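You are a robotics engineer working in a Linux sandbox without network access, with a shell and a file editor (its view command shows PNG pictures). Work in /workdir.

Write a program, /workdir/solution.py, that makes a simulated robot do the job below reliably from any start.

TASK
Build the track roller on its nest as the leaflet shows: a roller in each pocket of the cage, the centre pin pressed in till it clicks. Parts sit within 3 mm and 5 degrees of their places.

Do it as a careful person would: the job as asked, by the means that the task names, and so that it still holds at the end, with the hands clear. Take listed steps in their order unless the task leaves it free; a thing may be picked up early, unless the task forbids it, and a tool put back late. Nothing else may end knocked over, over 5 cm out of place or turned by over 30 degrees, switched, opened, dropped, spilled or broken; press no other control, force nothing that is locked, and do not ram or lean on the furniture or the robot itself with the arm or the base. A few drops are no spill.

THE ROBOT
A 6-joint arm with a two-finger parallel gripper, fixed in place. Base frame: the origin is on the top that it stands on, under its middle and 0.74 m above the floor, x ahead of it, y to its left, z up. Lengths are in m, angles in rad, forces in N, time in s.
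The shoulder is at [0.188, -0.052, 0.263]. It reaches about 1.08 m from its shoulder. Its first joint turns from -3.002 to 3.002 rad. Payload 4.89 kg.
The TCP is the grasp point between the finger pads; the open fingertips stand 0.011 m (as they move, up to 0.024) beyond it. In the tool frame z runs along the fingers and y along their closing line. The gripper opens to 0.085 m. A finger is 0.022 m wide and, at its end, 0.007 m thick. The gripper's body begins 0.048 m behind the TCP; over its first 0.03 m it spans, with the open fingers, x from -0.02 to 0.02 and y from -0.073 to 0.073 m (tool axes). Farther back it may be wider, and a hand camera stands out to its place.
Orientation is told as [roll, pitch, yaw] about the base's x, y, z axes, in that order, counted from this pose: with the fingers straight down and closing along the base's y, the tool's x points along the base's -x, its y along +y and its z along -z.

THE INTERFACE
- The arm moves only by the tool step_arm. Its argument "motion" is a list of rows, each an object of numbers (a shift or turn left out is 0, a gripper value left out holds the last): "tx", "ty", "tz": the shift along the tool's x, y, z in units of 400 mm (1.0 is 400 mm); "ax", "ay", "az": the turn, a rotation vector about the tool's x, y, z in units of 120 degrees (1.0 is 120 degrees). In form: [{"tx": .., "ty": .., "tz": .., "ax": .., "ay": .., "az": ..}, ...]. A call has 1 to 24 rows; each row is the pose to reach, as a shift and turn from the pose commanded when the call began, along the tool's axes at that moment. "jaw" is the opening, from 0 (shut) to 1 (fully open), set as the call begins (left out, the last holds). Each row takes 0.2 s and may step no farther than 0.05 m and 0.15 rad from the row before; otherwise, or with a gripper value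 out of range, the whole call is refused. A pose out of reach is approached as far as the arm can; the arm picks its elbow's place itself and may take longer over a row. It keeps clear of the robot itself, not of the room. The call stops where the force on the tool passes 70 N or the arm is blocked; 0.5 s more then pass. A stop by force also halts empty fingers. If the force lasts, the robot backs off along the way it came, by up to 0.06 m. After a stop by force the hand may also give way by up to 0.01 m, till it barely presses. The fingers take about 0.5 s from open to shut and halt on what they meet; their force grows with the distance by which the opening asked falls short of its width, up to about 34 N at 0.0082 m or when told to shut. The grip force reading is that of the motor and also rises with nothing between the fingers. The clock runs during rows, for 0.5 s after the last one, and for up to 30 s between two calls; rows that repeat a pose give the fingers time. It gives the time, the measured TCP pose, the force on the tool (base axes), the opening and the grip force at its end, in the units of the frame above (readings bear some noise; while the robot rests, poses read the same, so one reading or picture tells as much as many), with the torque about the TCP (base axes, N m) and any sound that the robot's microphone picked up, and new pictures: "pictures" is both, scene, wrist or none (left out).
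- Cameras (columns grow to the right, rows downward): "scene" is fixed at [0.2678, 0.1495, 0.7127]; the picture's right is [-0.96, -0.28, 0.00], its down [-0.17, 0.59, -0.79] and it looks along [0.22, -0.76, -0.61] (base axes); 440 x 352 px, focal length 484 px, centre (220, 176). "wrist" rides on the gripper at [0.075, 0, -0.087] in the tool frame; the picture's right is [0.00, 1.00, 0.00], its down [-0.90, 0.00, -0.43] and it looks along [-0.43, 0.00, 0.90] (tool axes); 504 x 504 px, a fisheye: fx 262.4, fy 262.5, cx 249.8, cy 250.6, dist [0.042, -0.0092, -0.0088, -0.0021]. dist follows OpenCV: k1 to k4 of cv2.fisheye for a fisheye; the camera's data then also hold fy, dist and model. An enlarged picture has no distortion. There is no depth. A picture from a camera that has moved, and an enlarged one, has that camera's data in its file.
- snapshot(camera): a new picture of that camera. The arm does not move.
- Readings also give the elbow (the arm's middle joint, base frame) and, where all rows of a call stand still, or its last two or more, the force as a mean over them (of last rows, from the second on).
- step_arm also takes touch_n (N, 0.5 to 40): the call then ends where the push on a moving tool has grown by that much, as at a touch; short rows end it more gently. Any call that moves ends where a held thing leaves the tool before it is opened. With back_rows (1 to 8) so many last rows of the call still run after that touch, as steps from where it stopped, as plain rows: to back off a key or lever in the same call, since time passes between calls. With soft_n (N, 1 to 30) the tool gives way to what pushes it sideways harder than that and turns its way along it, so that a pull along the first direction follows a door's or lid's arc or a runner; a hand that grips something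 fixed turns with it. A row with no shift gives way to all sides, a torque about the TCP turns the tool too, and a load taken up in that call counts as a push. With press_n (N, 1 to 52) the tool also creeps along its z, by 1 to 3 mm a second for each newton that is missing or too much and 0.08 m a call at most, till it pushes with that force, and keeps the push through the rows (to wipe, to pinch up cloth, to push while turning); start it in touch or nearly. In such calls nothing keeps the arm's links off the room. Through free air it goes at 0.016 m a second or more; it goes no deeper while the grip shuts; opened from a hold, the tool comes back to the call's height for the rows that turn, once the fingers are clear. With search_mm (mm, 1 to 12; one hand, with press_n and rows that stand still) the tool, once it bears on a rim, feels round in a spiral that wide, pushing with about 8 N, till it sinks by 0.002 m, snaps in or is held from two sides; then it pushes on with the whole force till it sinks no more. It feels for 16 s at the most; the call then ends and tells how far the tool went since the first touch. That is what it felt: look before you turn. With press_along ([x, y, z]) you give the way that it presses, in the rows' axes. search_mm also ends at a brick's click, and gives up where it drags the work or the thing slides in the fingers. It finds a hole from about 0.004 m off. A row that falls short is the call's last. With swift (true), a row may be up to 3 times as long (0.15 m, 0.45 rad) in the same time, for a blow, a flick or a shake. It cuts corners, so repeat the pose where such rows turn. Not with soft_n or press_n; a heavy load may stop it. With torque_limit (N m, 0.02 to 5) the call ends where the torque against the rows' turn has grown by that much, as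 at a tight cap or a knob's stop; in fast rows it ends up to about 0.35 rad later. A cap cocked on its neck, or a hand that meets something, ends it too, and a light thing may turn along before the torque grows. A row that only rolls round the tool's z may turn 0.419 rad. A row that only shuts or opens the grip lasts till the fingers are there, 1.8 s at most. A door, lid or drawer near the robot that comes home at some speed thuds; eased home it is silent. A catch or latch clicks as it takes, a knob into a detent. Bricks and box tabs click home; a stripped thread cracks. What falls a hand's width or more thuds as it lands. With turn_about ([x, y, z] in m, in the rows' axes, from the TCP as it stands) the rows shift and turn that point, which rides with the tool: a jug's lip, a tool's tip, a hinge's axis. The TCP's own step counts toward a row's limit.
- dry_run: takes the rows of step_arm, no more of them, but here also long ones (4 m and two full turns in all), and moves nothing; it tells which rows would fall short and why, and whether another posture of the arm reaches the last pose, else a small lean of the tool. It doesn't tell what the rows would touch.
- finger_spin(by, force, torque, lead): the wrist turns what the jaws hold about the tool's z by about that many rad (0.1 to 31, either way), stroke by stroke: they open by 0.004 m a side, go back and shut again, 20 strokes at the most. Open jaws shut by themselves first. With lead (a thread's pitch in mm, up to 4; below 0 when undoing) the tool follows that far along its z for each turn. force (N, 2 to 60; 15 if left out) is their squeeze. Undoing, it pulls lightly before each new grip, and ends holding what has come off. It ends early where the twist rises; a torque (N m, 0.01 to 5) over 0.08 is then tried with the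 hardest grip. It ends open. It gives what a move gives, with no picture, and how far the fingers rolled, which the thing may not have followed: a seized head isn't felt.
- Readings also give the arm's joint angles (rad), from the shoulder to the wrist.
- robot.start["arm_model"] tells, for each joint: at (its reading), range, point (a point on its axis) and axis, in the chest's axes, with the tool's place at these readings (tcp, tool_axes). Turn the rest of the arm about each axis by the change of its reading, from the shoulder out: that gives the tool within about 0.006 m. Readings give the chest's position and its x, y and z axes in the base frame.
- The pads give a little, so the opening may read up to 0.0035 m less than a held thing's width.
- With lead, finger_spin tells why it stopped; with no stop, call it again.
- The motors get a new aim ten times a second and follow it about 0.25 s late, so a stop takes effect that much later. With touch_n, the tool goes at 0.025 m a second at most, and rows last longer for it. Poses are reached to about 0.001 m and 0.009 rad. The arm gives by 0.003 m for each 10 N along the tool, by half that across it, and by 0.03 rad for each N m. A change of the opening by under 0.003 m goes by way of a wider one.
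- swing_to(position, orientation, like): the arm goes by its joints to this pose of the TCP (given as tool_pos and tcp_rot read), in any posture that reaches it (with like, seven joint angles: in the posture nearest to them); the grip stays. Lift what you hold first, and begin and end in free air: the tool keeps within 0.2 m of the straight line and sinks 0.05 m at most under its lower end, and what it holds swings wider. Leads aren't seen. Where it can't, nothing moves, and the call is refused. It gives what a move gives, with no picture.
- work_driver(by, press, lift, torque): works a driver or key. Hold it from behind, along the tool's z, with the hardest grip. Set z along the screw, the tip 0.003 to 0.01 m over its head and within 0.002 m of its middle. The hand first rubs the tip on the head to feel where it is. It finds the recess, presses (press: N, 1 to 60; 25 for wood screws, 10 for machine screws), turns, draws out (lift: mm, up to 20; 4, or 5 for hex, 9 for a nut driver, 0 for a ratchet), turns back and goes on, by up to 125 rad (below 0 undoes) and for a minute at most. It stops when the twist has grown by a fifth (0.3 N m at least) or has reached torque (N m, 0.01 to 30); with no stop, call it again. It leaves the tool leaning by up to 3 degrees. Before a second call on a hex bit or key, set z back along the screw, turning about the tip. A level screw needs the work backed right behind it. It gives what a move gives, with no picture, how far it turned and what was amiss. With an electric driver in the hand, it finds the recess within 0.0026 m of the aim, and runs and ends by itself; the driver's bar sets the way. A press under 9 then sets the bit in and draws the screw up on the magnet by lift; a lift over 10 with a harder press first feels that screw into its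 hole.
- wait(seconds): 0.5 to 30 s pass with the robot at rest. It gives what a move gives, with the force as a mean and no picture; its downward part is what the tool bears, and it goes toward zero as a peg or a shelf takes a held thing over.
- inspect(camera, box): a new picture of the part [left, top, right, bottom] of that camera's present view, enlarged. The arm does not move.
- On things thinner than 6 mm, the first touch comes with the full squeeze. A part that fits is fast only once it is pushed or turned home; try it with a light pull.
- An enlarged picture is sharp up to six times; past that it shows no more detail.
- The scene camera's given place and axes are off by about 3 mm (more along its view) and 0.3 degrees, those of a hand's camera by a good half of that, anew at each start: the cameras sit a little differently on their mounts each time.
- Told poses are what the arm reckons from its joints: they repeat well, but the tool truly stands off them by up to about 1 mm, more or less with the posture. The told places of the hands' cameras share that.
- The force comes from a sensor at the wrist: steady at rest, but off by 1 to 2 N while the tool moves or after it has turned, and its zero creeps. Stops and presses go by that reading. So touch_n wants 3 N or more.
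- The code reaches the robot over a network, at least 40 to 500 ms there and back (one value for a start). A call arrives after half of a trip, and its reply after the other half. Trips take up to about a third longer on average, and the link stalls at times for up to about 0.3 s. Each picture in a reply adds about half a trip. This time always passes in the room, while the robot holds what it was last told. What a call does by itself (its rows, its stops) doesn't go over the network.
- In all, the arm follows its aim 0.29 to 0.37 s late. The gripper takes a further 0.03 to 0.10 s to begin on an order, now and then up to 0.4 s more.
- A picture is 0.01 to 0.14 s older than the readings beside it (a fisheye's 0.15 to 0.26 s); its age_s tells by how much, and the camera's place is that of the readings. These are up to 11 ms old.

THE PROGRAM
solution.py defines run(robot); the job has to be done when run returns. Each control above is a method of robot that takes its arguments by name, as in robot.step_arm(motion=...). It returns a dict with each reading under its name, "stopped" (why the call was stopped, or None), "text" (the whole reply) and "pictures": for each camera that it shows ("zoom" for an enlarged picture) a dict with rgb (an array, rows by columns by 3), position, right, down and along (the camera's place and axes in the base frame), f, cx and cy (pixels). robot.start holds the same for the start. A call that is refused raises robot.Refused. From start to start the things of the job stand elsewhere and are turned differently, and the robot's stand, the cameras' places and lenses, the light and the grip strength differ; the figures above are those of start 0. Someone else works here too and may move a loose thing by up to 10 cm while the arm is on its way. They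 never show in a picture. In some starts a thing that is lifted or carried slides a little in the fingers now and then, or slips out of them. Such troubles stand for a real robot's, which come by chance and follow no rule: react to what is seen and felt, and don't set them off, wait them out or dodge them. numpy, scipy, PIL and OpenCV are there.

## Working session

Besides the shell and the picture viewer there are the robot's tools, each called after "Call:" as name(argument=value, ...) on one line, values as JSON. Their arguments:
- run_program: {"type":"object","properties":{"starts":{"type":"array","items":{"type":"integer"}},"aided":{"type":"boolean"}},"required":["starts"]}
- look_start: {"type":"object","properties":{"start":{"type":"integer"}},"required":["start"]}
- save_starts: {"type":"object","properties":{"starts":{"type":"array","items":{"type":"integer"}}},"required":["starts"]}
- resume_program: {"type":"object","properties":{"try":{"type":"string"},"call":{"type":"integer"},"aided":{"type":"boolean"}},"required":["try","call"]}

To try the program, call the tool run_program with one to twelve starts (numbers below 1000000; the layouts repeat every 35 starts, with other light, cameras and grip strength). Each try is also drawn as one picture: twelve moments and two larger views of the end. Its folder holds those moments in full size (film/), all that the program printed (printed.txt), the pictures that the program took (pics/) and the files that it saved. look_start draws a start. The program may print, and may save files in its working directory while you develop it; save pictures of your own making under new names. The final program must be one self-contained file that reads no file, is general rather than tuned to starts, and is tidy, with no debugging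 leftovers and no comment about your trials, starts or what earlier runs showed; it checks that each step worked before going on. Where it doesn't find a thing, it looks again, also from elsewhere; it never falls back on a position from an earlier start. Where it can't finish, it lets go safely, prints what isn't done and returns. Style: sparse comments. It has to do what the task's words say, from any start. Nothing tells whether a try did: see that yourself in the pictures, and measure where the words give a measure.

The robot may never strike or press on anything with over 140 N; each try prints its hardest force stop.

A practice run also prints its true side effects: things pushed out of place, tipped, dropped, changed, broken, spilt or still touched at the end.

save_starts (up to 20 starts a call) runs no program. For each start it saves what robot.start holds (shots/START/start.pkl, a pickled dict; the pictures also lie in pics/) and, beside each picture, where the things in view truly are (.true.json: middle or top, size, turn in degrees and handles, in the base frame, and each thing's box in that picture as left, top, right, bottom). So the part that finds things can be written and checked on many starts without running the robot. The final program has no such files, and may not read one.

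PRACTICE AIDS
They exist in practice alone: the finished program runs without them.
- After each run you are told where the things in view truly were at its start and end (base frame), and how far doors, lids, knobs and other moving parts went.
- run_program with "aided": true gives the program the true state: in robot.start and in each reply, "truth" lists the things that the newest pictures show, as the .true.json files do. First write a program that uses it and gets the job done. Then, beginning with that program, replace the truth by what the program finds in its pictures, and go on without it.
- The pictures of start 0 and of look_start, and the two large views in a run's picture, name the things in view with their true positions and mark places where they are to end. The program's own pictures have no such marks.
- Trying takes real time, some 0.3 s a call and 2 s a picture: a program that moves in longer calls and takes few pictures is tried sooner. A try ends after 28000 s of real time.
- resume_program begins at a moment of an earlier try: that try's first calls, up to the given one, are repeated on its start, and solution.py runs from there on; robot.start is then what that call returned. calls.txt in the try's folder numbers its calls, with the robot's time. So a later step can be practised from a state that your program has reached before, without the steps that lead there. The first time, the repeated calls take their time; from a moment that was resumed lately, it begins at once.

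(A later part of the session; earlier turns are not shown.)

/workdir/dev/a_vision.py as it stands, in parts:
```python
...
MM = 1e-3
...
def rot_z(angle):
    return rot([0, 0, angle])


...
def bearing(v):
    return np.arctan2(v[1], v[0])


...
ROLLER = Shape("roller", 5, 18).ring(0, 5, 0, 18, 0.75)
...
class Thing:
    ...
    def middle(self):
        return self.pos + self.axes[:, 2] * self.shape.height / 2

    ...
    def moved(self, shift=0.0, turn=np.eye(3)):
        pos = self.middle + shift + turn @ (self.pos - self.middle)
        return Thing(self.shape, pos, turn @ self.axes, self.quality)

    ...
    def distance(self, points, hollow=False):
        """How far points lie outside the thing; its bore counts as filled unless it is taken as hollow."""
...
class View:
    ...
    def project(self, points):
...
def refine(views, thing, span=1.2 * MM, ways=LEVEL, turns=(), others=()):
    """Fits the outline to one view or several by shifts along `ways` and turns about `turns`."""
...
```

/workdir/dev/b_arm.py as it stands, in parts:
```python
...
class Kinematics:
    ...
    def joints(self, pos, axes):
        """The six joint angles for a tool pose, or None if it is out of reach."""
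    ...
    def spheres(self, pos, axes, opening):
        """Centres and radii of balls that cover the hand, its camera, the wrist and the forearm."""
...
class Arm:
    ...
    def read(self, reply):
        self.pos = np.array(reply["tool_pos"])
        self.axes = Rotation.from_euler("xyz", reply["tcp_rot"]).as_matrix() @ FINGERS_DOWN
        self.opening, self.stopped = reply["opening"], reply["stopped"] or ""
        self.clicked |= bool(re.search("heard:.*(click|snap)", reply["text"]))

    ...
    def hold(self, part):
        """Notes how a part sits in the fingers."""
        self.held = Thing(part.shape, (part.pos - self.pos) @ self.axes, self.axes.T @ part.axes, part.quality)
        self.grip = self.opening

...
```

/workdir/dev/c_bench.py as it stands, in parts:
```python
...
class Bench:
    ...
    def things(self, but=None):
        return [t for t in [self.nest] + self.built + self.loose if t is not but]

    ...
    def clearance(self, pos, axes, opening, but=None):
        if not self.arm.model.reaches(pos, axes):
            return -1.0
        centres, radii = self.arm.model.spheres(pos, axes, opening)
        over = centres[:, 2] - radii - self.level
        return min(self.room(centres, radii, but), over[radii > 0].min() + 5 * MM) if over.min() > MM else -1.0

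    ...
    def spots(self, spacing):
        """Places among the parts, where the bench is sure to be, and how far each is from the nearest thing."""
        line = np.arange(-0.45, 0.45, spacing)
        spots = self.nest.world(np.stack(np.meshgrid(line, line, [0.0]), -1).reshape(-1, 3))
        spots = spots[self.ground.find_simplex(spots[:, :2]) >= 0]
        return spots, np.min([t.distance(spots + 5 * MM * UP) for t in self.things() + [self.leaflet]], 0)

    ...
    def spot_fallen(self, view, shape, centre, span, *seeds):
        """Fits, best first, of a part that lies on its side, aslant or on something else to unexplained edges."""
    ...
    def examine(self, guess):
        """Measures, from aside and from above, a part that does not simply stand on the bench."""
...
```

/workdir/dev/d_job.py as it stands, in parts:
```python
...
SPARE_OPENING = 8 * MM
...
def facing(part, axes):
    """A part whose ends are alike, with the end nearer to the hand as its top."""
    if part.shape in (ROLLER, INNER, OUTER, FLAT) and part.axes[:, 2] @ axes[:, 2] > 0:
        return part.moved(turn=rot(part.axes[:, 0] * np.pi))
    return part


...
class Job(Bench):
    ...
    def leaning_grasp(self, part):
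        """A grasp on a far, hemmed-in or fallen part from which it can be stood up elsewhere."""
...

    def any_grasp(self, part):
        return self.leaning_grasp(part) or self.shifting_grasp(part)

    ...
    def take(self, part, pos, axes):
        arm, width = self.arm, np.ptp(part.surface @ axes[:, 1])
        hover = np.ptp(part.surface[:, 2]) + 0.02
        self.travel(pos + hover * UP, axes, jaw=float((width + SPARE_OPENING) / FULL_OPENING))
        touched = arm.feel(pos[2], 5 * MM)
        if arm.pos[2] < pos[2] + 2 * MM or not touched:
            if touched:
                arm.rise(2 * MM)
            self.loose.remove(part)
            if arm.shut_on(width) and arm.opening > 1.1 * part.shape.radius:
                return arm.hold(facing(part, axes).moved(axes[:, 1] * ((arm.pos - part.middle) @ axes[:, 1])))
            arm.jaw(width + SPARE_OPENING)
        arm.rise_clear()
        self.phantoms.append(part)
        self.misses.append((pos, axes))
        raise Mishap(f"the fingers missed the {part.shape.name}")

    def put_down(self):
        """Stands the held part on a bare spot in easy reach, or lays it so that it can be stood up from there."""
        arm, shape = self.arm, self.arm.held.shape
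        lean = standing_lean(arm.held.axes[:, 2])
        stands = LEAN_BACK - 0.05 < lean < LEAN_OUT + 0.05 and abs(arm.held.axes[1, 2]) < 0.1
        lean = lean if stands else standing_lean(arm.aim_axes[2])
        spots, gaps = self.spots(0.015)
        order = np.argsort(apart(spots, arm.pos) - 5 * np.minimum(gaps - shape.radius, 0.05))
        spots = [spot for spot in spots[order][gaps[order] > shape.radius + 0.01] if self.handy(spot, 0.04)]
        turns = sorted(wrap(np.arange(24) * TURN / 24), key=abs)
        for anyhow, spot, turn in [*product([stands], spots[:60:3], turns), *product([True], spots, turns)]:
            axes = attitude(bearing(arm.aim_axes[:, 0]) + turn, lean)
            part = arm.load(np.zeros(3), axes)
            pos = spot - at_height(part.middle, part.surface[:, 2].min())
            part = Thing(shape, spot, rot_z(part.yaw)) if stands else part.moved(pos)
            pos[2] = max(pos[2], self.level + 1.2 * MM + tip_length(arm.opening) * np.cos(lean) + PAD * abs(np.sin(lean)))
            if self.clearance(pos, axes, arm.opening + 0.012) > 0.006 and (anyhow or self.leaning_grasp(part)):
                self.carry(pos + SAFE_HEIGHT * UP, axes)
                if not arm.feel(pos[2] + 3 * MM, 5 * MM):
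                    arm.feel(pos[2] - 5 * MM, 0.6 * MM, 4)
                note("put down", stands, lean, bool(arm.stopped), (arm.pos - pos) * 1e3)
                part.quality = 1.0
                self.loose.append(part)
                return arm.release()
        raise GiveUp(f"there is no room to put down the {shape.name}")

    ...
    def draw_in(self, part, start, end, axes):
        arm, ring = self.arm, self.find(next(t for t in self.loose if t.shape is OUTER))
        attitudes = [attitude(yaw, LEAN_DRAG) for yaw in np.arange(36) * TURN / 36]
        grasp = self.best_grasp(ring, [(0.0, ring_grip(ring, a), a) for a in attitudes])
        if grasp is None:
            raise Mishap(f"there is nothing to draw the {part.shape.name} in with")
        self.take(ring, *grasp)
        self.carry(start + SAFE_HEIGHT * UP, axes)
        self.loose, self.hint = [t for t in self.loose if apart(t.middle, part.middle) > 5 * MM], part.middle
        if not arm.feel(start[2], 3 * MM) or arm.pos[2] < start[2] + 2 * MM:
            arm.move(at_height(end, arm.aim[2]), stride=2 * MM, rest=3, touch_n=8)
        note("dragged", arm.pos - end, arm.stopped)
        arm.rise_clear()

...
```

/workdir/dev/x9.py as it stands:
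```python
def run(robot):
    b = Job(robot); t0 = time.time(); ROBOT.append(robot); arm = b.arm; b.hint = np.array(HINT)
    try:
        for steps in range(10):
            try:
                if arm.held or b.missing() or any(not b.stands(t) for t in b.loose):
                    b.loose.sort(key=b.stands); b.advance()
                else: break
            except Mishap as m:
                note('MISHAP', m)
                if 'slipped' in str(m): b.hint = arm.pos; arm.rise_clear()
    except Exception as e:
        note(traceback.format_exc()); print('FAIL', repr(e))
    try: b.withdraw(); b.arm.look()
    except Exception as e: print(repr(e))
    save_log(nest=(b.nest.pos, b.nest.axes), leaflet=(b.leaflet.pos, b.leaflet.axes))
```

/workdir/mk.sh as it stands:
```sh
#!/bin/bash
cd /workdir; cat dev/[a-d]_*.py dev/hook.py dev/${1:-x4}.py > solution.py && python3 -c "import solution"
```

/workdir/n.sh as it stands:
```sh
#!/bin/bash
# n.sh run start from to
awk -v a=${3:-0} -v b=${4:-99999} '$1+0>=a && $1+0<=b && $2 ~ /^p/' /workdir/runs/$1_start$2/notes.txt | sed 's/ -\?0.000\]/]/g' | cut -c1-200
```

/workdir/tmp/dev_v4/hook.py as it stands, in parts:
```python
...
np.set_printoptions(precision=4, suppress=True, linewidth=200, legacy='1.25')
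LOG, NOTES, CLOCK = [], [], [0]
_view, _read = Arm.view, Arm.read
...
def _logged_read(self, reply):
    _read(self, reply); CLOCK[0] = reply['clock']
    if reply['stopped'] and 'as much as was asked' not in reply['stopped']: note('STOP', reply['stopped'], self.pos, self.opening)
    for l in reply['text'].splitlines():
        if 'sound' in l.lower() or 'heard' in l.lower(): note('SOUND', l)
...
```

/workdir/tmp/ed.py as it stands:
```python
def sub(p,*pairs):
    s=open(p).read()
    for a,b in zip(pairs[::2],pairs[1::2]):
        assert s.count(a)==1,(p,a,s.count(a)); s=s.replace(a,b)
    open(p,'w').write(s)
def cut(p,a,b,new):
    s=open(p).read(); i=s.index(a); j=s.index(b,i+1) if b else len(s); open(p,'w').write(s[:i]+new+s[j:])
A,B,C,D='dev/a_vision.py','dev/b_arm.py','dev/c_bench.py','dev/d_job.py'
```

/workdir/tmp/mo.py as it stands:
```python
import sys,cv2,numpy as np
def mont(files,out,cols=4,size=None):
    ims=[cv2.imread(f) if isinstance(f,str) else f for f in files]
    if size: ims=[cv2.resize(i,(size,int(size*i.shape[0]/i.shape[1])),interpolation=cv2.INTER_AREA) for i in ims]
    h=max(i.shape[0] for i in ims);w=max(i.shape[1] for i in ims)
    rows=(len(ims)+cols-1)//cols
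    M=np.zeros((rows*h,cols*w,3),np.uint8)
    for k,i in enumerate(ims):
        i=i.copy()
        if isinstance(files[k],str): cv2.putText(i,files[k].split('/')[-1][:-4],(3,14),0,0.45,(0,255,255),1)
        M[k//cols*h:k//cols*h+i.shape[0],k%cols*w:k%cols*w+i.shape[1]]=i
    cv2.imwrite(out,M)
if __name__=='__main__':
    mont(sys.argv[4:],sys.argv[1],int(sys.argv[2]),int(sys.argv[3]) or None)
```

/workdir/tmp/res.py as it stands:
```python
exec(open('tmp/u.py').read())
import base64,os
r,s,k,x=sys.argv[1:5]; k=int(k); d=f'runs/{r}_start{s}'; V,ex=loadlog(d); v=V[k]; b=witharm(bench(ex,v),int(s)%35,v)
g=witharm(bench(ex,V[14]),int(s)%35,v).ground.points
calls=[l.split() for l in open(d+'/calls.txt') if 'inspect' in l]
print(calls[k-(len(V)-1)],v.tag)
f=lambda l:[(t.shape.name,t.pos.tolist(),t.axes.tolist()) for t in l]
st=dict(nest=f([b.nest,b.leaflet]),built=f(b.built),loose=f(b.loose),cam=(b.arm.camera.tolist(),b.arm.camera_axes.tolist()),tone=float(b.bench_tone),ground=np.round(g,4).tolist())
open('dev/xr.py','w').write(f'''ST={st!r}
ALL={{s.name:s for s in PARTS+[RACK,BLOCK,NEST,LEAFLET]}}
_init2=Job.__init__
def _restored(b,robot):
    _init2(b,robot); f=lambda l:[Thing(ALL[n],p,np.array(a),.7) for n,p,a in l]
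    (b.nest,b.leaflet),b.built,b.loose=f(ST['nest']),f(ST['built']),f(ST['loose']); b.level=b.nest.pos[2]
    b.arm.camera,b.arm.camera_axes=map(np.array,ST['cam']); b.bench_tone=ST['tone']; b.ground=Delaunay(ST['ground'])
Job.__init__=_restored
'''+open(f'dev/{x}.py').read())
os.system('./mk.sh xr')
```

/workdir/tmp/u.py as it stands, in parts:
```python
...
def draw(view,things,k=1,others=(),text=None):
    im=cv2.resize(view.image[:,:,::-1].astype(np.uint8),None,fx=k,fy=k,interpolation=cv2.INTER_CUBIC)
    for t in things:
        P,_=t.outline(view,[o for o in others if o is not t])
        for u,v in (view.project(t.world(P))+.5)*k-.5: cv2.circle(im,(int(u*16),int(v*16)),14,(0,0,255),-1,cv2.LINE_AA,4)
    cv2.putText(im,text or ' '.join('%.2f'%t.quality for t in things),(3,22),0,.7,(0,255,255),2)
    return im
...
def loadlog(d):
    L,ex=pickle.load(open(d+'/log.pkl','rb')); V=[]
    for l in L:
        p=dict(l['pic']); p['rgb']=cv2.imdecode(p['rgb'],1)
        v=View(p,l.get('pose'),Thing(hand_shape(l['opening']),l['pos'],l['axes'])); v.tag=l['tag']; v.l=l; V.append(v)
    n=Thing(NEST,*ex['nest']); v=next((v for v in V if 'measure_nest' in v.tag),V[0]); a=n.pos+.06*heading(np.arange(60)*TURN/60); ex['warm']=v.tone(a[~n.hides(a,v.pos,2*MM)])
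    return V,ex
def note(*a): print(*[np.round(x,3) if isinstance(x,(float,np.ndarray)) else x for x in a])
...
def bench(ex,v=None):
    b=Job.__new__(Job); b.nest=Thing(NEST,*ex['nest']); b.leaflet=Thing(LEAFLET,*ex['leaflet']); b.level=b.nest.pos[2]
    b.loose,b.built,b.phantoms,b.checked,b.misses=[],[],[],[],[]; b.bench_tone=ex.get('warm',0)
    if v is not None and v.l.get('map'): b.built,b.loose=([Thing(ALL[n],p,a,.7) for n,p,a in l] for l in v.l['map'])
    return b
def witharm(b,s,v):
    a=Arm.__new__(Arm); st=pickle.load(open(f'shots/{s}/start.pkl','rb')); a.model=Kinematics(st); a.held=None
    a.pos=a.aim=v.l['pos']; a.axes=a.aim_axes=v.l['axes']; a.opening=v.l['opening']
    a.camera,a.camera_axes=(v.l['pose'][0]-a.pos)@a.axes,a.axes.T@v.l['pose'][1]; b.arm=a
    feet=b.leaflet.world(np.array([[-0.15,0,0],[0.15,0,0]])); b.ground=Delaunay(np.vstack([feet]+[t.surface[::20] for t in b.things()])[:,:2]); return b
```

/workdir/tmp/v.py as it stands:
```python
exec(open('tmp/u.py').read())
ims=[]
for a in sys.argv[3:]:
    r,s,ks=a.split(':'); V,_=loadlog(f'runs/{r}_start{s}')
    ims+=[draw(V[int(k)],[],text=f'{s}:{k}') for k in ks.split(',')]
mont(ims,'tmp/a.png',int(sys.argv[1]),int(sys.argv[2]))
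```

View /workdir/runs/024_start0/film.png

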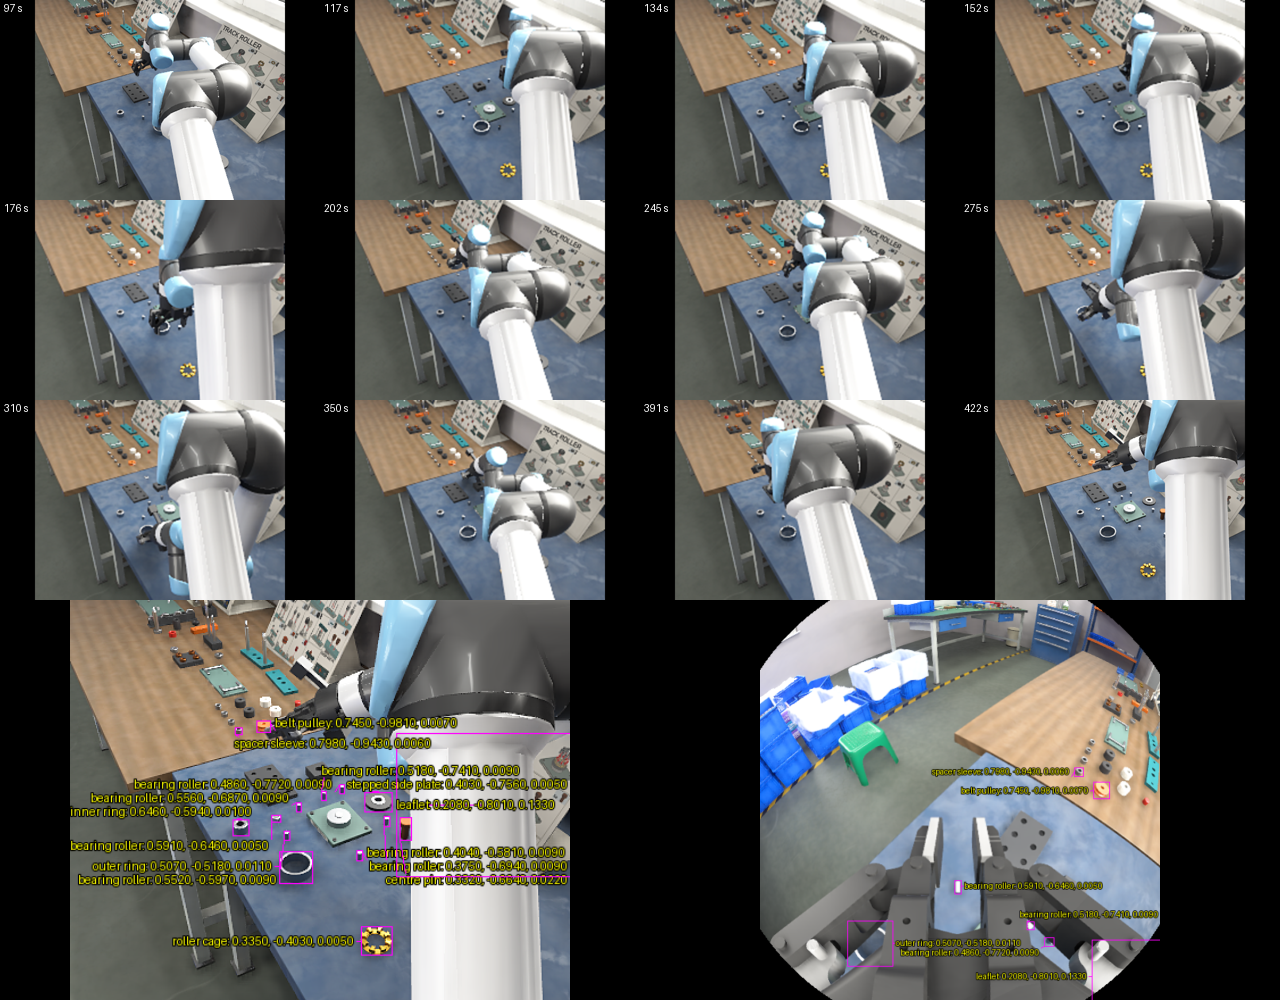

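```bash
cd /workdir && tail -12 runs/024_start0/calls.txt; cat > tmp/t20.py <<'E'
exec(open('tmp/u.py').read())
V,ex=loadlog('runs/024_start0')
for k in (19,21):
  v=V[k+1]; b=self=witharm(bench(ex,v),0,v); arm=b.arm
  it=iter([V[k],V[k+1]]); b.look_at=lambda *a,**k: next(it)
  g=b.spot_fallen(v,ROLLER,np.array([.592,-.644,0]),.02)[0]; part=b.examine(g); print(part.axes[:,2],bearing(part.axes[:,2]),bearing(part.pos-arm.model.shoulder))
  g=b.leaning_grasp(part); print(g)
  if g:
    c,r=arm.model.spheres(*g,.018); o=c[:,2]-r-b.level; print(np.sort(o[r>0])[:4],np.sort(o[r==0])[:2],arm.model.joints(*g))
    for t in b.things(part):
      d=t.distance(c)-r
      if d.min()<.02: print(t.shape.name,t.pos,d.min(),d.argmin(),c[d.argmin()],r[d.argmin()])
E
python3 tmp/t20.py; python3 tmp/v.py 4 380 024:0:19,20,21,22
```

```text
148 397.3 s step_arm
149 399.2 s step_arm
150 402.0 s step_arm
151 404.1 s step_arm
152 404.6 s inspect
153 406.9 s step_arm
154 407.4 s inspect
155 412.8 s step_arm
156 415.4 s step_arm
157 418.1 s step_arm
158 420.8 s step_arm
159 421.2 s snapshot
fallen roller 0.02 [ 0.592 -0.644  0.005] 1.558 0.7 [ 0.592 -0.644  0.005] 1.557 0.676
fallen roller 0.015 [ 0.592 -0.644  0.005] 1.566 0.697 [ 0.592 -0.644  0.005] 1.567 0.681
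examine roller [ 0.592 -0.644  0.005] 1.57 0.72 [ 0.592 -0.644  0.005] 1.57 0.72 [ 0.592 -0.644  0.005] 1.57 0.73 [ 0.592 -0.644  0.005] 1.57 0.72
[ 0.8131 -0.5821  0.    ] -0.6213226695333927 -0.8834034712670867
None
fallen roller 0.02 [ 0.592 -0.644  0.005] 1.625 0.744 [ 0.592 -0.644  0.005] 1.613 0.72
fallen roller 0.015 [ 0.592 -0.644  0.005] 1.629 0.743 [ 0.592 -0.644  0.005] 1.593 0.714
examine roller [ 0.592 -0.644  0.005] 1.57 0.70 [ 0.592 -0.645  0.005] 1.57 0.73 [ 0.592 -0.644  0.005] 1.57 0.69 [ 0.592 -0.645  0.005] 1.57 0.72
[-0.9956  0.0935  0.    ] 3.0479698239164685 -0.8742745820468736
(array([ 0.5722, -0.6436,  0.0239]), array([[ 0.504 , -0.0935,  0.8586],
       [-0.0473, -0.9956, -0.0806],
       [ 0.8624,  0.    , -0.5062]]))
[0.0193 0.0193 0.0254 0.0254] [0.0025 0.0025] [-1.3113  1.1666  1.4268  3.1258  0.628   2.2001]
nest [ 0.4655 -0.6659 -0.0003] 0.007367977217472385 54 [ 0.4949 -0.6363  0.0695] 0.042
roller [ 0.5555 -0.6872 -0.0003] 0.009431093023407597 24 [ 0.5496 -0.6646  0.036 ] 0.017
roller [ 0.5524 -0.5966 -0.0003] 0.008616498645957496 51 [ 0.5539 -0.6188  0.036 ] 0.017
```

View /workdir/tmp/a.png

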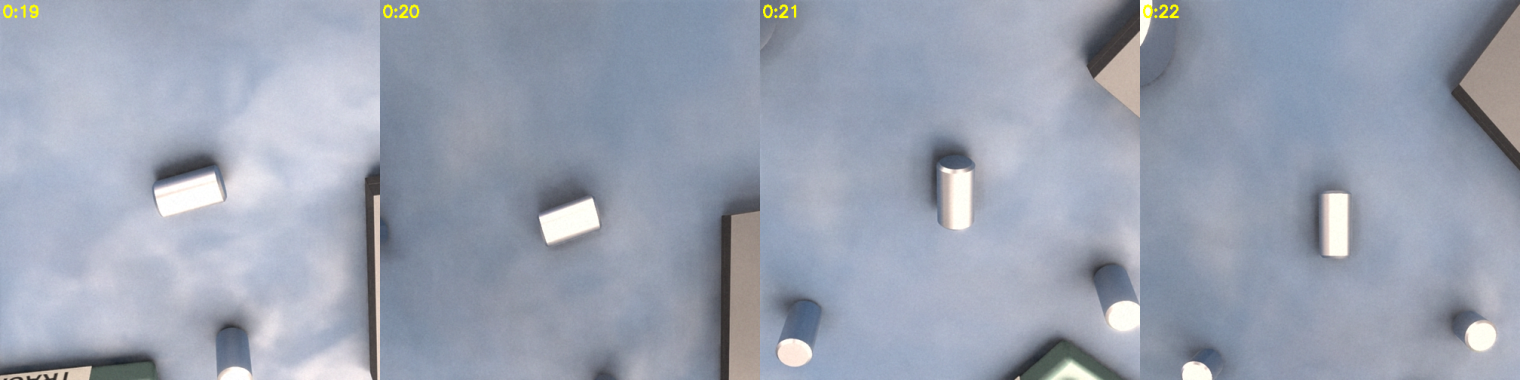

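```bash
cd /workdir && cat > solution.py <<'E'
def run(robot):
    print(robot.start["text"][:900])
    robot.inspect(camera="scene", box=[100,100,260,260])
E
```

```text
(no output)
```

Call:
resume_program(try="024_start0", call=156)

```text
start 0: the program ran to its end; ended at 409 s after 1 calls; force stops 1, the hardest at 98 N; side effects: none; picture: runs/025_start0/film.png
truly, at the start (base frame, m): stepped side plate middle [0.403, -0.756, 0.005], turned -64.0 degrees; roller cage middle [0.335, -0.403, 0.005], turned 64.0 degrees; inner ring middle [0.646, -0.594, 0.01], turned 57.0 degrees; outer ring middle [0.468, -0.56, 0.011], turned 67.0 degrees; flat side plate middle [0.242, -0.465, 0.004], turned -33.0 degrees; bearing roller middle [0.404, -0.581, 0.009], turned -65.0 degrees; bearing roller middle [0.556, -0.687, 0.009], turned 177.0 degrees; bearing roller middle [0.552, -0.597, 0.009], turned -97.0 degrees; bearing roller middle [0.375, -0.694, 0.009], turned 166.0 degrees; bearing roller middle [0.307, -0.569, 0.009], turned -20.0 degrees; centre pin middle [0.332, -0.664, 0.022], turned 113.0 degrees; leaflet middle [0.208, -0.801, 0.133], turned 136.0 degrees
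truly, at the end (base frame, m): roller cage middle [0.335, -0.403, 0.005], turned 64.0 degrees; inner ring middle [0.646, -0.594, 0.01], turned 57.0 degrees; outer ring middle [0.577, -0.736, 0.017], turned -57.0 degrees; bearing roller middle [0.404, -0.581, 0.009], turned -65.0 degrees; bearing roller middle [0.556, -0.687, 0.009], turned 177.0 degrees; bearing roller middle [0.486, -0.772, 0.009], turned 152.0 degrees; bearing roller middle [0.682, -0.89, 0.005], turned -121.0 degrees; bearing roller middle [0.552, -0.597, 0.009], turned -97.0 degrees; bearing roller middle [0.518, -0.741, 0.009], turned -16.0 degrees; spacer sleeve middle [0.798, -0.943, 0.006], turned 135.0 degrees; belt pulley middle [0.745, -0.981, 0.007], turned 135.0 degrees; spacer sleeve middle [0.832, -0.977, 0.006], turned 135.0 degrees; nylon roller middle [0.74, -1.054, 0.01], turned 135.0 degrees; rubber roller middle [0.805, -1.031, 0.01], turned 135.0 degrees; leaflet middle [0.208, -0.801, 0.133], turned 136.0 degrees; spacer sleeve middle [0.866, -1.01, 0.006], turned 135.0 degrees
clock: 407.7
tool_pos: [0.6206, -0.6647, 0.122]
tcp_rot: [0.361, 1.154, -3.023]
wrist_force: [0.5, -0.1, -0.2]
wrist_torque: [0.01, 0.01, -0.01]
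opening: 0.0175
gripper_force: 0.1
joint angles: [-1.246, 1.133, 0.0, 1.353, 3.428, 0.7, 2.478]
elbow: [0.189, -0.362, 0.443]
joints allow a turn about the tool's z of: [0.524, -5.411]
chest position: [0.0001, 0.0, 0.2631]
chest axes: [[1.0, 0.0, 0.0], [0.0, 1.0, 0.0], [0.0, 0.0, 1.0]]
hardest press of base, trunk or arm so far: 69 N
stops so far: 3, the hardest at 98 N
```

```bash
cd /workdir && cat > tmp/e.py <<'E'
exec(open('tmp/ed.py').read())
sub(D,'arm.pos[2] < start[2] + 2 * MM','arm.pos[2] < start[2] + 6 * MM',
'''        if arm.pos[2] < pos[2] + 2 * MM or not touched:
''','''        note("touch", part.shape.name, (arm.pos - pos) * 1e3, arm.stopped, LAST) if touched else None
        if arm.pos[2] < pos[2] + 2 * MM or not touched:
''',
'''            if self.clearance(pos, axes, arm.opening + 0.012) > 0.006 and (anyhow or self.leaning_grasp(part)):
''','''            if self.clearance(pos, axes, arm.opening + 0.012) > 0.006 and (anyhow or self.easily_raised(part)):
''',
'''    def any_grasp(self''','''    def easily_raised(self, part):
        """Whether a lying part can be stood up with room to spare, even if it turns a little."""
        grasps = (self.leaning_grasp(part.moved(turn=rot_z(angle))) for angle in (-0.15, 0.15))
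        return all(grasp and self.clearance(*grasp, 2 * part.shape.radius + SPARE_OPENING) > 0.009 for grasp in grasps)

    def any_grasp(self''')
sub('dev/hook.py',"CLOCK[0] = reply['clock']","CLOCK[0] = reply['clock']; LAST[:] = [reply['wrist_force'], reply['wrist_torque'], reply['text'][-200:]]","LOG, NOTES, CLOCK = [], [], [0]","LOG, NOTES, CLOCK, LAST = [], [], [0], []")
sub('dev/x9.py','range(10)','range(16)')
E
python3 tmp/e.py; sed -n 186,260p dev/a_vision.py; cat > tmp/t20.py <<'E'
exec(open('tmp/u.py').read())
V,ex=loadlog('runs/024_start0')
k=17
v=V[k+1]; b=self=witharm(bench(ex,v),0,v); arm=b.arm
b.ground=witharm(bench(ex,V[3]),0,v).ground
it=iter([V[k],V[k+1]]); b.look_at=lambda *a,**k: next(it)
g=b.spot_fallen(v,ROLLER,np.array([.632,-.876,0]),.02)[0]; part=b.examine(g)
pos,axes=b.any_grasp(part); arm.pos=arm.aim=pos; arm.axes=arm.aim_axes=axes; arm.opening=.01; arm.hold(facing(part,axes))
def carry(p,a): print(p,bearing(a[:,0]),time.time()-t0); sys.exit()
b.carry=carry; t0=time.time(); b.put_down()
E
python3 tmp/t20.py | tail -1
```

```text
    def __init__(self, shape, pos, axes=np.eye(3), quality=0.0):
        self.shape, self.pos, self.axes = shape, np.array(pos, float), axes
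        self.quality, self.evidence = quality, 0.0

    @property
    def middle(self):
        return self.pos + self.axes[:, 2] * self.shape.height / 2

    @property
    def top(self):
        return self.pos + self.axes[:, 2] * self.shape.height

    @property
    def yaw(self):
        return bearing(self.axes[:, 0])

    @property
    def tilt(self):
        return np.arccos(np.clip(self.axes[2, 2], -1, 1))

    @property
    def surface(self):
        return self.world(np.vstack([self.shape.points, self.shape.underside]))

    def moved(self, shift=0.0, turn=np.eye(3)):
        pos = self.middle + shift + turn @ (self.pos - self.middle)
        return Thing(self.shape, pos, turn @ self.axes, self.quality)

    def local(self, points):
        return (points - self.pos) @ self.axes

    def world(self, points):
        return points @ self.axes.T + self.pos

    def upright(self):
        return Thing(self.shape, self.middle - self.shape.height / 2 * UP, rot_z(self.yaw), self.quality)

    def overlaps(self, other, depth=MM, hollow=False):
        if self.shape is other.shape and norm(self.middle - other.middle) < self.shape.radius:
            return True
        return any(a.distance(b.surface, hollow or a.shape is OUTER).min() < -depth
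                   or not hollow and a.distance((b.pos + b.middle)[None] / 2, a.shape is OUTER)[0] < -depth
                   for a, b in ((self, other), (other, self)))

    def distance(self, points, hollow=False):
        """How far points lie outside the thing; its bore counts as filled unless it is taken as hollow."""
        p = self.local(points)
        x, y, z = p.T
        if self.shape is LEAFLET:
            solids = [[np.abs(x) - self.shape.radius, 0.5 * z - 0.866 * y, z - self.shape.height]]
        else:
            solids = [np.maximum(low - p, p - high).T for low, high in self.shape.boxes]
            for tx, ty, inner, outer, low, high in self.shape.tubes:
                r = np.hypot(x - tx, y - ty)
                solids.append([np.maximum(r - outer, inner - r if hollow else -1), np.maximum(low - z, z - high)])
        return np.min([norm(np.maximum(s, 0), axis=0) + np.minimum(np.max(s, 0), 0) for s in solids], 0)

    def hides(self, points, eye, margin):
        p = self.local(points)
        d = self.local(eye) - p + 1e-12
        hidden = np.zeros(len(p), bool)
        for x, y, inner, outer, low, high in self.shape.tubes:
            t = np.clip(np.sort([(low - margin - p[:, 2]) / d[:, 2], (high + margin - p[:, 2]) / d[:, 2]], 0), 0, 1)
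            q, e = p[:, :2] - [x, y], d[:, :2]
            closest = np.clip(-(q * e).sum(1) / (e * e).sum(1), *t)
            near, first, last = (norm(q + s[:, None] * e, axis=1) for s in (closest, *t))
            hidden |= (t[0] < t[1]) & (near < outer + margin) & (np.maximum(first, last) > inner - margin)
        for low, high in self.shape.boxes:
            a, b = (low - margin - p) / d, (high + margin - p) / d
            hidden |= np.maximum(np.minimum(a, b).max(1), 0) < np.minimum(np.maximum(a, b).min(1), 1)
        return hidden

    def edges(self, eye):
        """Points and tangents, in the thing's frame, of the edges that it shows to the eye."""
[ 0.5822 -0.649   0.0763] 0.3822383554105858 0.17644548416137695
```

```bash
cd /workdir && cat > tmp/e.py <<'E'
exec(open('tmp/ed.py').read())
sub(D,'''        for anyhow, spot, turn in [*product([stands], spots[:60:3], turns), *product([True], spots, turns)]:
''','''        wishes = [] if stands else [self.easily_raised, self.leaning_grasp]
        for wish, spot, turn in [*product(wishes, spots[:60:3], turns), *product([None], spots, turns)]:
''','(anyhow or self.easily_raised(part))','(wish is None or wish(part))')
E
python3 tmp/e.py; python3 tmp/t20.py | tail -1; python3 tmp/res.py 020 39 16 x9; echo "HINT=[.933,-.635,0]" >> solution.py
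```

```text
[ 0.5822 -0.649   0.0763] 0.3822383554105858 0.1757652759552002
['45', '103.1', 's', 'inspect'] look_at/<genexpr>/examine
```

Call:
resume_program(try="020_start39", call=45, aided=true)

```text
start 39: the program ran to its end; ended at 559 s after 148 calls; force stops 0; side effects: none; picture: runs/026_start39/film.png
truly, at the start (base frame, m): stepped side plate middle [0.404, -0.348, 0.005], turned 10.0 degrees; roller cage middle [0.455, -0.479, 0.005], turned 138.0 degrees; inner ring middle [0.567, -0.257, 0.01], turned -133.0 degrees; outer ring middle [0.71, -0.342, 0.011], turned 119.0 degrees; flat side plate middle [0.511, -0.542, 0.004], turned 149.0 degrees; bearing roller middle [0.757, -0.444, 0.009], turned -47.0 degrees; bearing roller middle [0.689, -0.579, 0.009], turned -32.0 degrees; bearing roller middle [0.868, -0.66, 0.009], turned 174.0 degrees; bearing roller middle [0.936, -0.557, 0.009], turned -38.0 degrees; bearing roller middle [0.547, -0.601, 0.009], turned 153.0 degrees; bearing roller middle [0.632, -0.702, 0.009], turned -127.0 degrees; bearing roller middle [0.843, -0.526, 0.009], turned -146.0 degrees; centre pin middle [0.768, -0.493, 0.022], turned 12.0 degrees; leaflet middle [0.449, -0.748, 0.133], turned 137.0 degrees
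truly, at the end (base frame, m): stepped side plate middle [0.404, -0.348, 0.005], turned 10.0 degrees; roller cage middle [0.455, -0.479, 0.005], turned 138.0 degrees; inner ring middle [0.567, -0.257, 0.01], turned -133.0 degrees; outer ring middle [0.757, -0.355, 0.011], turned 87.0 degrees; flat side plate middle [0.511, -0.542, 0.004], turned 149.0 degrees; bearing roller middle [0.757, -0.444, 0.009], turned -47.0 degrees; bearing roller middle [0.689, -0.579, 0.009], turned -32.0 degrees; bearing roller middle [0.672, -0.419, 0.009], turned -36.0 degrees; bearing roller middle [0.82, -0.44, 0.009], turned -38.0 degrees; bearing roller middle [0.547, -0.601, 0.009], turned 153.0 degrees; bearing roller middle [0.632, -0.702, 0.009], turned -127.0 degrees; bearing roller middle [0.703, -0.472, 0.009], turned -146.0 degrees; bearing roller middle [0.601, -0.335, 0.009], turned -132.0 degrees; centre pin middle [0.768, -0.493, 0.022], turned 12.0 degrees; leaflet middle [0.449, -0.748, 0.133], turned 137.0 degrees
```

```bash
cd /workdir && ./n.sh 026 39 | grep -v "fallen roller 0.015" | cut -c1-130;  grep -A4 touch runs/026_start39/notes.txt | head -30
```

```text
106 p0 fallen roller 0.1300 [0.932 -0.633 0.007] 1.3550 0.7114 [0.932 -0.633 0.008] 1.2867 0.6707
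118 p2 examine roller [0.933 -0.634 0.005] 1.57 0.43 [0.933 -0.635 0.005] 1.57 0.54 [0.933 -0.634 0.005] 1.57 0.45
121 p3 fallen roller 0.1100 [0.933 -0.634 0.006] 1.6468 0.7499 [0.933 -0.634 0.005] 1.4895 0.7167
131 p5 examine roller [0.933 -0.635 0.005] 1.57 0.46 [0.933 -0.634 0.005] 1.57 0.45 [0.933 -0.635 0.005] 1.57 0.57
134 p6 fallen roller 0.1100 [0.934 -0.637 0.009] 0.9586 0.5208 [0.934 -0.637 0.009] 0.9552 0.5085
144 p8 examine roller [0.933 -0.635 0.005] 1.57 0.50 [0.933 -0.635 0.005] 1.57 0.49 [0.933 -0.635 0.005] 1.57 0.44 [0.932 -0.634 0
148 p9 fallen roller 0.1100
155 p10 fallen roller 0.1100
163 p11 fallen roller 0.1100
171 p12 fallen roller 0.1100
180 p13 fallen roller 0.1100
187 p14 fallen roller 0.1100
196 p15 fallen roller 0.1100
212 p16 fallen roller 0.1100
220 p17 fallen roller 0.1100
230 p18 fallen roller 0.1100
237 p19 fallen roller 0.1100
246 p20 fallen roller 0.1100
254 p21 fallen roller 0.1100
262 p22 fallen roller 0.1100
272 p23 fallen roller 0.1100
279 p24 fallen roller 0.1100
287 p25 fallen roller 0.1100
295 p26 fallen roller 0.1100
304 p27 fallen roller 0.1100 [0.441 -0.002 0.008] 2.0551 0.6138 [0.441 -0.002 0.008] 2.0660 0.5726
313 p29 examine roller [0.446 0.000 0.009] 2.19 0.23
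317 p30 fallen roller 0.1100
325 p31 fallen roller 0.1100
333 p32 fallen roller 0.1100
346 p33 rearrange roller [0.936 -0.558 0.009] 0.0000 0.7960 0.6400
365 p33 put down True 0.6410 True [0.736 -0.757 -0.307]
372 p34 rearrange roller [0.843 -0.526 0.009] 0.0000 0.9077 0.1600
392 p34 put down True 0.1590 True [0.430 -0.248 0.100]
401 p36 examine roller [0.933 -0.634 0.005] 1.57 0.48 [0.933 -0.634 0.005] 1.57 0.49 [0.933 -0.634 0.005] 1.57 0.52 [0.933 -0.634 
439 p37 dragged [0.000 -0.001 -0.001] 
453 p37 put down True 0.8640 True [0.804 -0.090 -0.038]
462 p38 fallen roller 0.1300 [0.905 -0.586 0.006] 1.4229 0.7297 [0.905 -0.586 0.006] 1.4058 0.7153
473 p40 examine roller [0.905 -0.585 0.005] 1.57 0.50 [0.905 -0.585 0.005] 1.57 0.61 [0.905 -0.585 0.005] 1.57 0.61 [0.905 -0.585 
479 p42 examine roller [0.905 -0.585 0.005] 1.57 0.60 [0.905 -0.585 0.005] 1.57 0.61 [0.905 -0.585 0.005] 1.57 0.61 [0.905 -0.585 
479 p42 rearrange roller [0.905 -0.585 0.005] 1.5708 0.6131 0.7200
512 p42 put down False 0.7200 True [0.602 -0.226 -0.103]
522 p44 examine roller [0.692 -0.418 0.005] 1.57 0.67 [0.693 -0.418 0.005] 1.57 0.64 [0.693 -0.418 0.005] 1.57 0.63 [0.692 -0.418 
522 p44 rearrange roller [0.692 -0.418 0.005] 1.5708 0.6688 1.0400
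552 p44 put down True -0.5278 True [1.301 -0.357 0.257]
```

```bash
cd /workdir && cat > tmp/t20.py <<'E'
exec(open('tmp/u.py').read())
V,ex=loadlog('runs/026_start39'); ims=[]
for k in (1,7,35,39):
  v=V[k+1]; b=self=witharm(bench(ex,v),4,v); arm=b.arm
  it=iter([V[k],V[k+1]]); b.look_at=lambda *a,**k: next(it)
  g=b.spot_fallen(v,ROLLER,np.array([.933,-.635,0] if k<39 else [.905,-.585,0]),.02)[0]; part=b.examine(g)
  for w in V[k:k+2]:
    t=refine(w,part); u,vv=w.project(t.middle[None])[0]; im=draw(w,[t],3); u,vv=int(u*3),int(vv*3)
    raw=draw(w,[],3)
    a=np.vstack([x[vv-150:vv+150,u-150:u+150] for x in (raw,im)]); cv2.putText(a,'%.2f'%t.quality,(3,22),0,.7,(0,255,255),2); ims.append(a)
cv2.imwrite('tmp/a.png',cv2.resize(np.hstack(ims),None,fx=.7,fy=.7))
E
python3 tmp/t20.py | grep exam | cut -c1-200; sed -n 300,470p dev/a_vision.py
```

```text
examine roller [ 0.933 -0.635  0.005] 1.57 0.56 [ 0.933 -0.634  0.005] 1.57 0.48 [ 0.933 -0.634  0.005] 1.57 0.48 [ 0.933 -0.634  0.005] 1.57 0.48
examine roller [ 0.933 -0.635  0.005] 1.57 0.50 [ 0.933 -0.635  0.005] 1.57 0.49 [ 0.933 -0.635  0.005] 1.57 0.49 [ 0.933 -0.635  0.005] 1.57 0.49
examine roller [ 0.933 -0.634  0.005] 1.57 0.48 [ 0.933 -0.634  0.005] 1.57 0.50 [ 0.933 -0.635  0.005] 1.57 0.50 [ 0.933 -0.634  0.005] 1.57 0.49
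examine roller [ 0.905 -0.585  0.005] 1.57 0.59 [ 0.905 -0.585  0.005] 1.57 0.61 [ 0.905 -0.585  0.005] 1.57 0.58 [ 0.905 -0.585  0.005] 1.57 0.59


class View:
    """A picture with its camera, at the told pose unless a better one is given."""

    def __init__(self, picture, pose=None, hand=None):
        self.image, self.hand = picture["rgb"].astype(np.float32), hand
        u, _, v = np.linalg.svd(np.array([picture[k] for k in ("right", "down", "along")], float).T)
        self.pos, self.axes = self.given = pose or (np.array(picture["position"], float), u @ v)
        self.focal = np.array([picture["f"], picture.get("fy", picture["f"])])
        self.centre = np.array([picture["cx"], picture["cy"]]) - 0.5
        self.size = np.array(self.image.shape[1::-1])
        self.fisheye = np.r_[picture["dist"][::-1], 1] if picture.get("model") == "fisheye" else None
        self.mask, self.fields = np.ones(self.image.shape[:2], np.float32), {}

    def remount(self, mount):
        """Shifts and turns the camera, in its own axes, from the pose that was given."""
        self.pos, self.axes = self.given[0] + self.given[1] @ mount[:3], self.given[1] @ rot(mount[3:])

    def project(self, points):
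        q = (points - self.pos) @ self.axes
        if self.fisheye is None:
            scale = 1 / np.maximum(q[..., 2], 1e-3)
        else:
            r = np.hypot(q[..., 0], q[..., 1]) + 1e-12
            angle = np.minimum(np.arctan2(r, q[..., 2]), 1.4)
            scale = angle * np.polyval(self.fisheye, angle ** 2) / r
        return q[..., :2] * scale[..., None] * self.focal + self.centre

    def sees(self, points):
        uv = self.project(points)
        seen = ((uv > 3) & (uv < self.size - 4)).all(1)
        if self.fisheye is not None:
            seen &= norm(uv - self.centre, axis=1) < 0.56 * self.size[0]
        if self.hand:
            seen &= ~self.hand.hides(points, self.pos, 0.3 * MM)
        return seen

    def pixel(self, point):
        """The width that a pixel covers at this point."""
        return norm(point - self.pos) / self.focal[0]

    def normals(self, thing, points, tangents):
        uv = self.project(thing.world(points))
        along = unit(self.project(thing.world(points + tangents * 1e-4)) - uv)
        return uv, along[:, ::-1] * [1, -1]

    def tone(self, points, mix=(1, 0, -1)):
        """How much more red than blue, or of another mix of the colours, the picture shows at these points."""
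        return np.median(np.log(sample(self.image, self.project(points)) + 12) @ mix)

    def shows(self, thing):
        return len(thing.outline(self)[0]) > 0.6 * len(thing.edges(self.pos)[0])

    def field(self, blur):
        if blur not in self.fields:
            self.fields[blur] = edge_field(self.image, blur) * self.mask[..., None]
        return self.fields[blur]

    def ignore(self, things):
        """Blanks out the edges that these things account for."""
        self.fields = {}
        for thing in things:
            points, tangents = thing.outline(self, [t for t in things if t.top[2] > thing.top[2] + MM
                                                    and apart(t.middle, thing.middle) < t.shape.radius])
            ends = self.project(thing.world(points[:, None] + tangents[:, None] * [[-1.7 * MM], [1.7 * MM]]))
            width = int(1.2 * MM / self.pixel(thing.middle)) + 2
            cv2.polylines(self.mask, list(np.rint(ends).astype(np.int32)), False, 0, width)

    def blank(self, points):
        """Blanks out all that lies between these points."""
        self.fields, ahead = {}, points[(points - self.pos) @ self.axes[:, 2] > 0.02]
        if len(ahead) > 2:
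            cv2.fillConvexPoly(self.mask, cv2.convexHull(np.rint(self.project(ahead)).astype(np.int32)), 0)


def best_first(things):
    return sorted(things, key=lambda thing: -thing.quality)


def search(view, thing, span, step, turns=(0.0,), others=()):
    """The pose within `span` of the thing, on its level, at which its outline meets most edges."""
    field = view.field(max(0.7, round(0.6 * step / view.pixel(thing.middle), 1)))
    line = np.arange(-round(span / step), round(span / step) + 1) * step
    shifts = np.stack(np.meshgrid(line, line, [0.0]), -1).reshape(-1, 3)
    shifts = shifts[norm(shifts, axis=1) <= span + step / 2]
    best = Thing(thing.shape, thing.pos, thing.axes)
    for turn in turns:
        turned = thing.moved(turn=rot_z(turn))
        points, tangents = turned.outline(view, others)
        if len(points) < 12:
            continue
        thin = slice(None, None, len(points) // 200 + 1)
        nx, ny = view.normals(turned, points[thin], tangents[thin])[1].T
        found = sample(field, view.project(turned.world(points[thin]) + shifts[:, None]))
        score = (found[..., 0] @ (nx * nx - ny * ny) + found[..., 1] @ (2 * nx * ny)) / len(nx)
        if score.max() > best.quality:
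            best = turned.moved(shifts[score.argmax()])
            best.quality = score.max()
    return best


class Edges:
    """The sharp edges that a view shows on both sides of a thing's outline."""
    STEP = 0.25

    def __init__(self, view, thing, span, others=()):
        self.view = view
        self.points, tangents = thing.outline(view, others)
        self.uv, self.normal = view.normals(thing, self.points, tangents)
        self.half = int((span / view.pixel(thing.middle) * 1.4 + 3) / self.STEP)
        self.offsets = np.arange(-self.half, self.half + 1) * self.STEP
        smooth = cv2.GaussianBlur(view.image, (0, 0), 0.7)
        across, along = self.normal[:, None], self.normal[:, None, ::-1] * [1, -1]
        uv = self.uv[:, None] + across * self.offsets[:, None]
        slope = norm(sum(sample(smooth, uv + k * along + 0.75 * across) - sample(smooth, uv + k * along - 0.75 * across)
                         for k in (-1.5, 0, 1.5)), axis=-1) / 4.5
        peak = (slope > np.roll(slope, 1, 1)) & (slope >= np.roll(slope, -1, 1))
        peak[:, [0, -1]] = False
        self.strength = (peak * slope ** 2 / (slope ** 2 + 25) * sample(view.mask, uv)).astype(np.float32)

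    def offset(self, thing):
        return ((self.view.project(thing.world(self.points)) - self.uv) * self.normal).sum(1)

    def match(self, thing, tolerance=1.0):
        """For each point of the outline, the offset of the edge that it meets and how well it does."""
        weight = self.strength * np.exp(-0.5 * ((self.offsets - self.offset(thing)[:, None]) / tolerance) ** 2)
        return self.offsets[weight.argmax(1)], weight.max(1)

    def quality(self, thing):
        """The share of the outline that meets edges; a lying thing has to meet them on all sides."""
        slack = 0.13 * MM + 0.004 * min(thing.shape.radius, 0.03)
        met = self.match(thing, max(1.0, slack / self.view.pixel(thing.middle)))[1]
        if thing.tilt < 0.8:
            return met.mean()
        outward = self.normal * np.sign(((self.uv - self.view.project(thing.middle)) * self.normal).sum(1))[:, None]
        side = outward @ outward.T > 0.7
        return np.average(np.sqrt(side @ met / side.sum(1).clip(1)), weights=1 / (side.sum(1) + 5)) ** 2

    def rate(self, thing, shifts, ways):
        """How well the outline meets edges after each of these small shifts along `ways`."""
        rates = np.array([(self.offset(thing.moved(way * 1e-4)) - self.offset(thing)) / 1e-4 for way in ways])
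        width = max(1.0, shifts.max() / 10 / self.view.pixel(thing.middle)) / self.STEP
        kernel = np.exp(-0.5 * (np.arange(-int(3 * width), int(3 * width) + 1) / width) ** 2)
        reward = np.minimum(cv2.filter2D(self.strength, -1, kernel[None], borderType=cv2.BORDER_CONSTANT), 1)
        index = np.rint((self.offset(thing) + shifts @ rates) / self.STEP).astype(int) + self.half
        return reward[np.arange(len(reward)), np.clip(index, 0, 2 * self.half)].sum(1)


LEVEL, SPACE = np.eye(3)[:2], np.eye(3)


def refine(views, thing, span=1.2 * MM, ways=LEVEL, turns=(), others=()):
    """Fits the outline to one view or several by shifts along `ways` and turns about `turns`."""
    found = [Edges(view, thing, span, others) for view in np.atleast_1d(views)]
    if min(len(edges.points) for edges in found) < 12:
        return Thing(thing.shape, thing.pos, thing.axes)
    widest = max(2.0, 0.5 * span / found[0].view.pixel(thing.middle) * bool(len(turns)))
    turns = list(turns) + [thing.axes[:, 2]] * bool(thing.shape.period)
    moves = np.array([np.r_[w, 0, 0, 0] * MM for w in ways] + [np.r_[0, 0, 0, t] * 0.05 for t in turns])

    def offsets(pose):
        return np.concatenate([edges.offset(pose) for edges in found])

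    # Trying all small shifts first keeps a bevel's two edges from being mixed up.
    shifts = np.array(list(product(np.linspace(-span, span, 17), repeat=len(ways))))
    thing = thing.moved(shifts[sum(edges.rate(thing, shifts, ways) for edges in found).argmax()] @ ways)
    for tolerance in np.r_[np.geomspace(widest, 1, int(2 * widest)), 1, 1]:
        now, (target, weight) = offsets(thing), np.hstack([edges.match(thing, tolerance) for edges in found])
        rates = np.array([offsets(thing.moved(m[:3], rot(m[3:]))) - now for m in moves * 0.01]) / 0.01
        move = np.linalg.solve(rates * weight @ rates.T + np.eye(len(moves)), rates * weight @ (target - now)) @ moves
```

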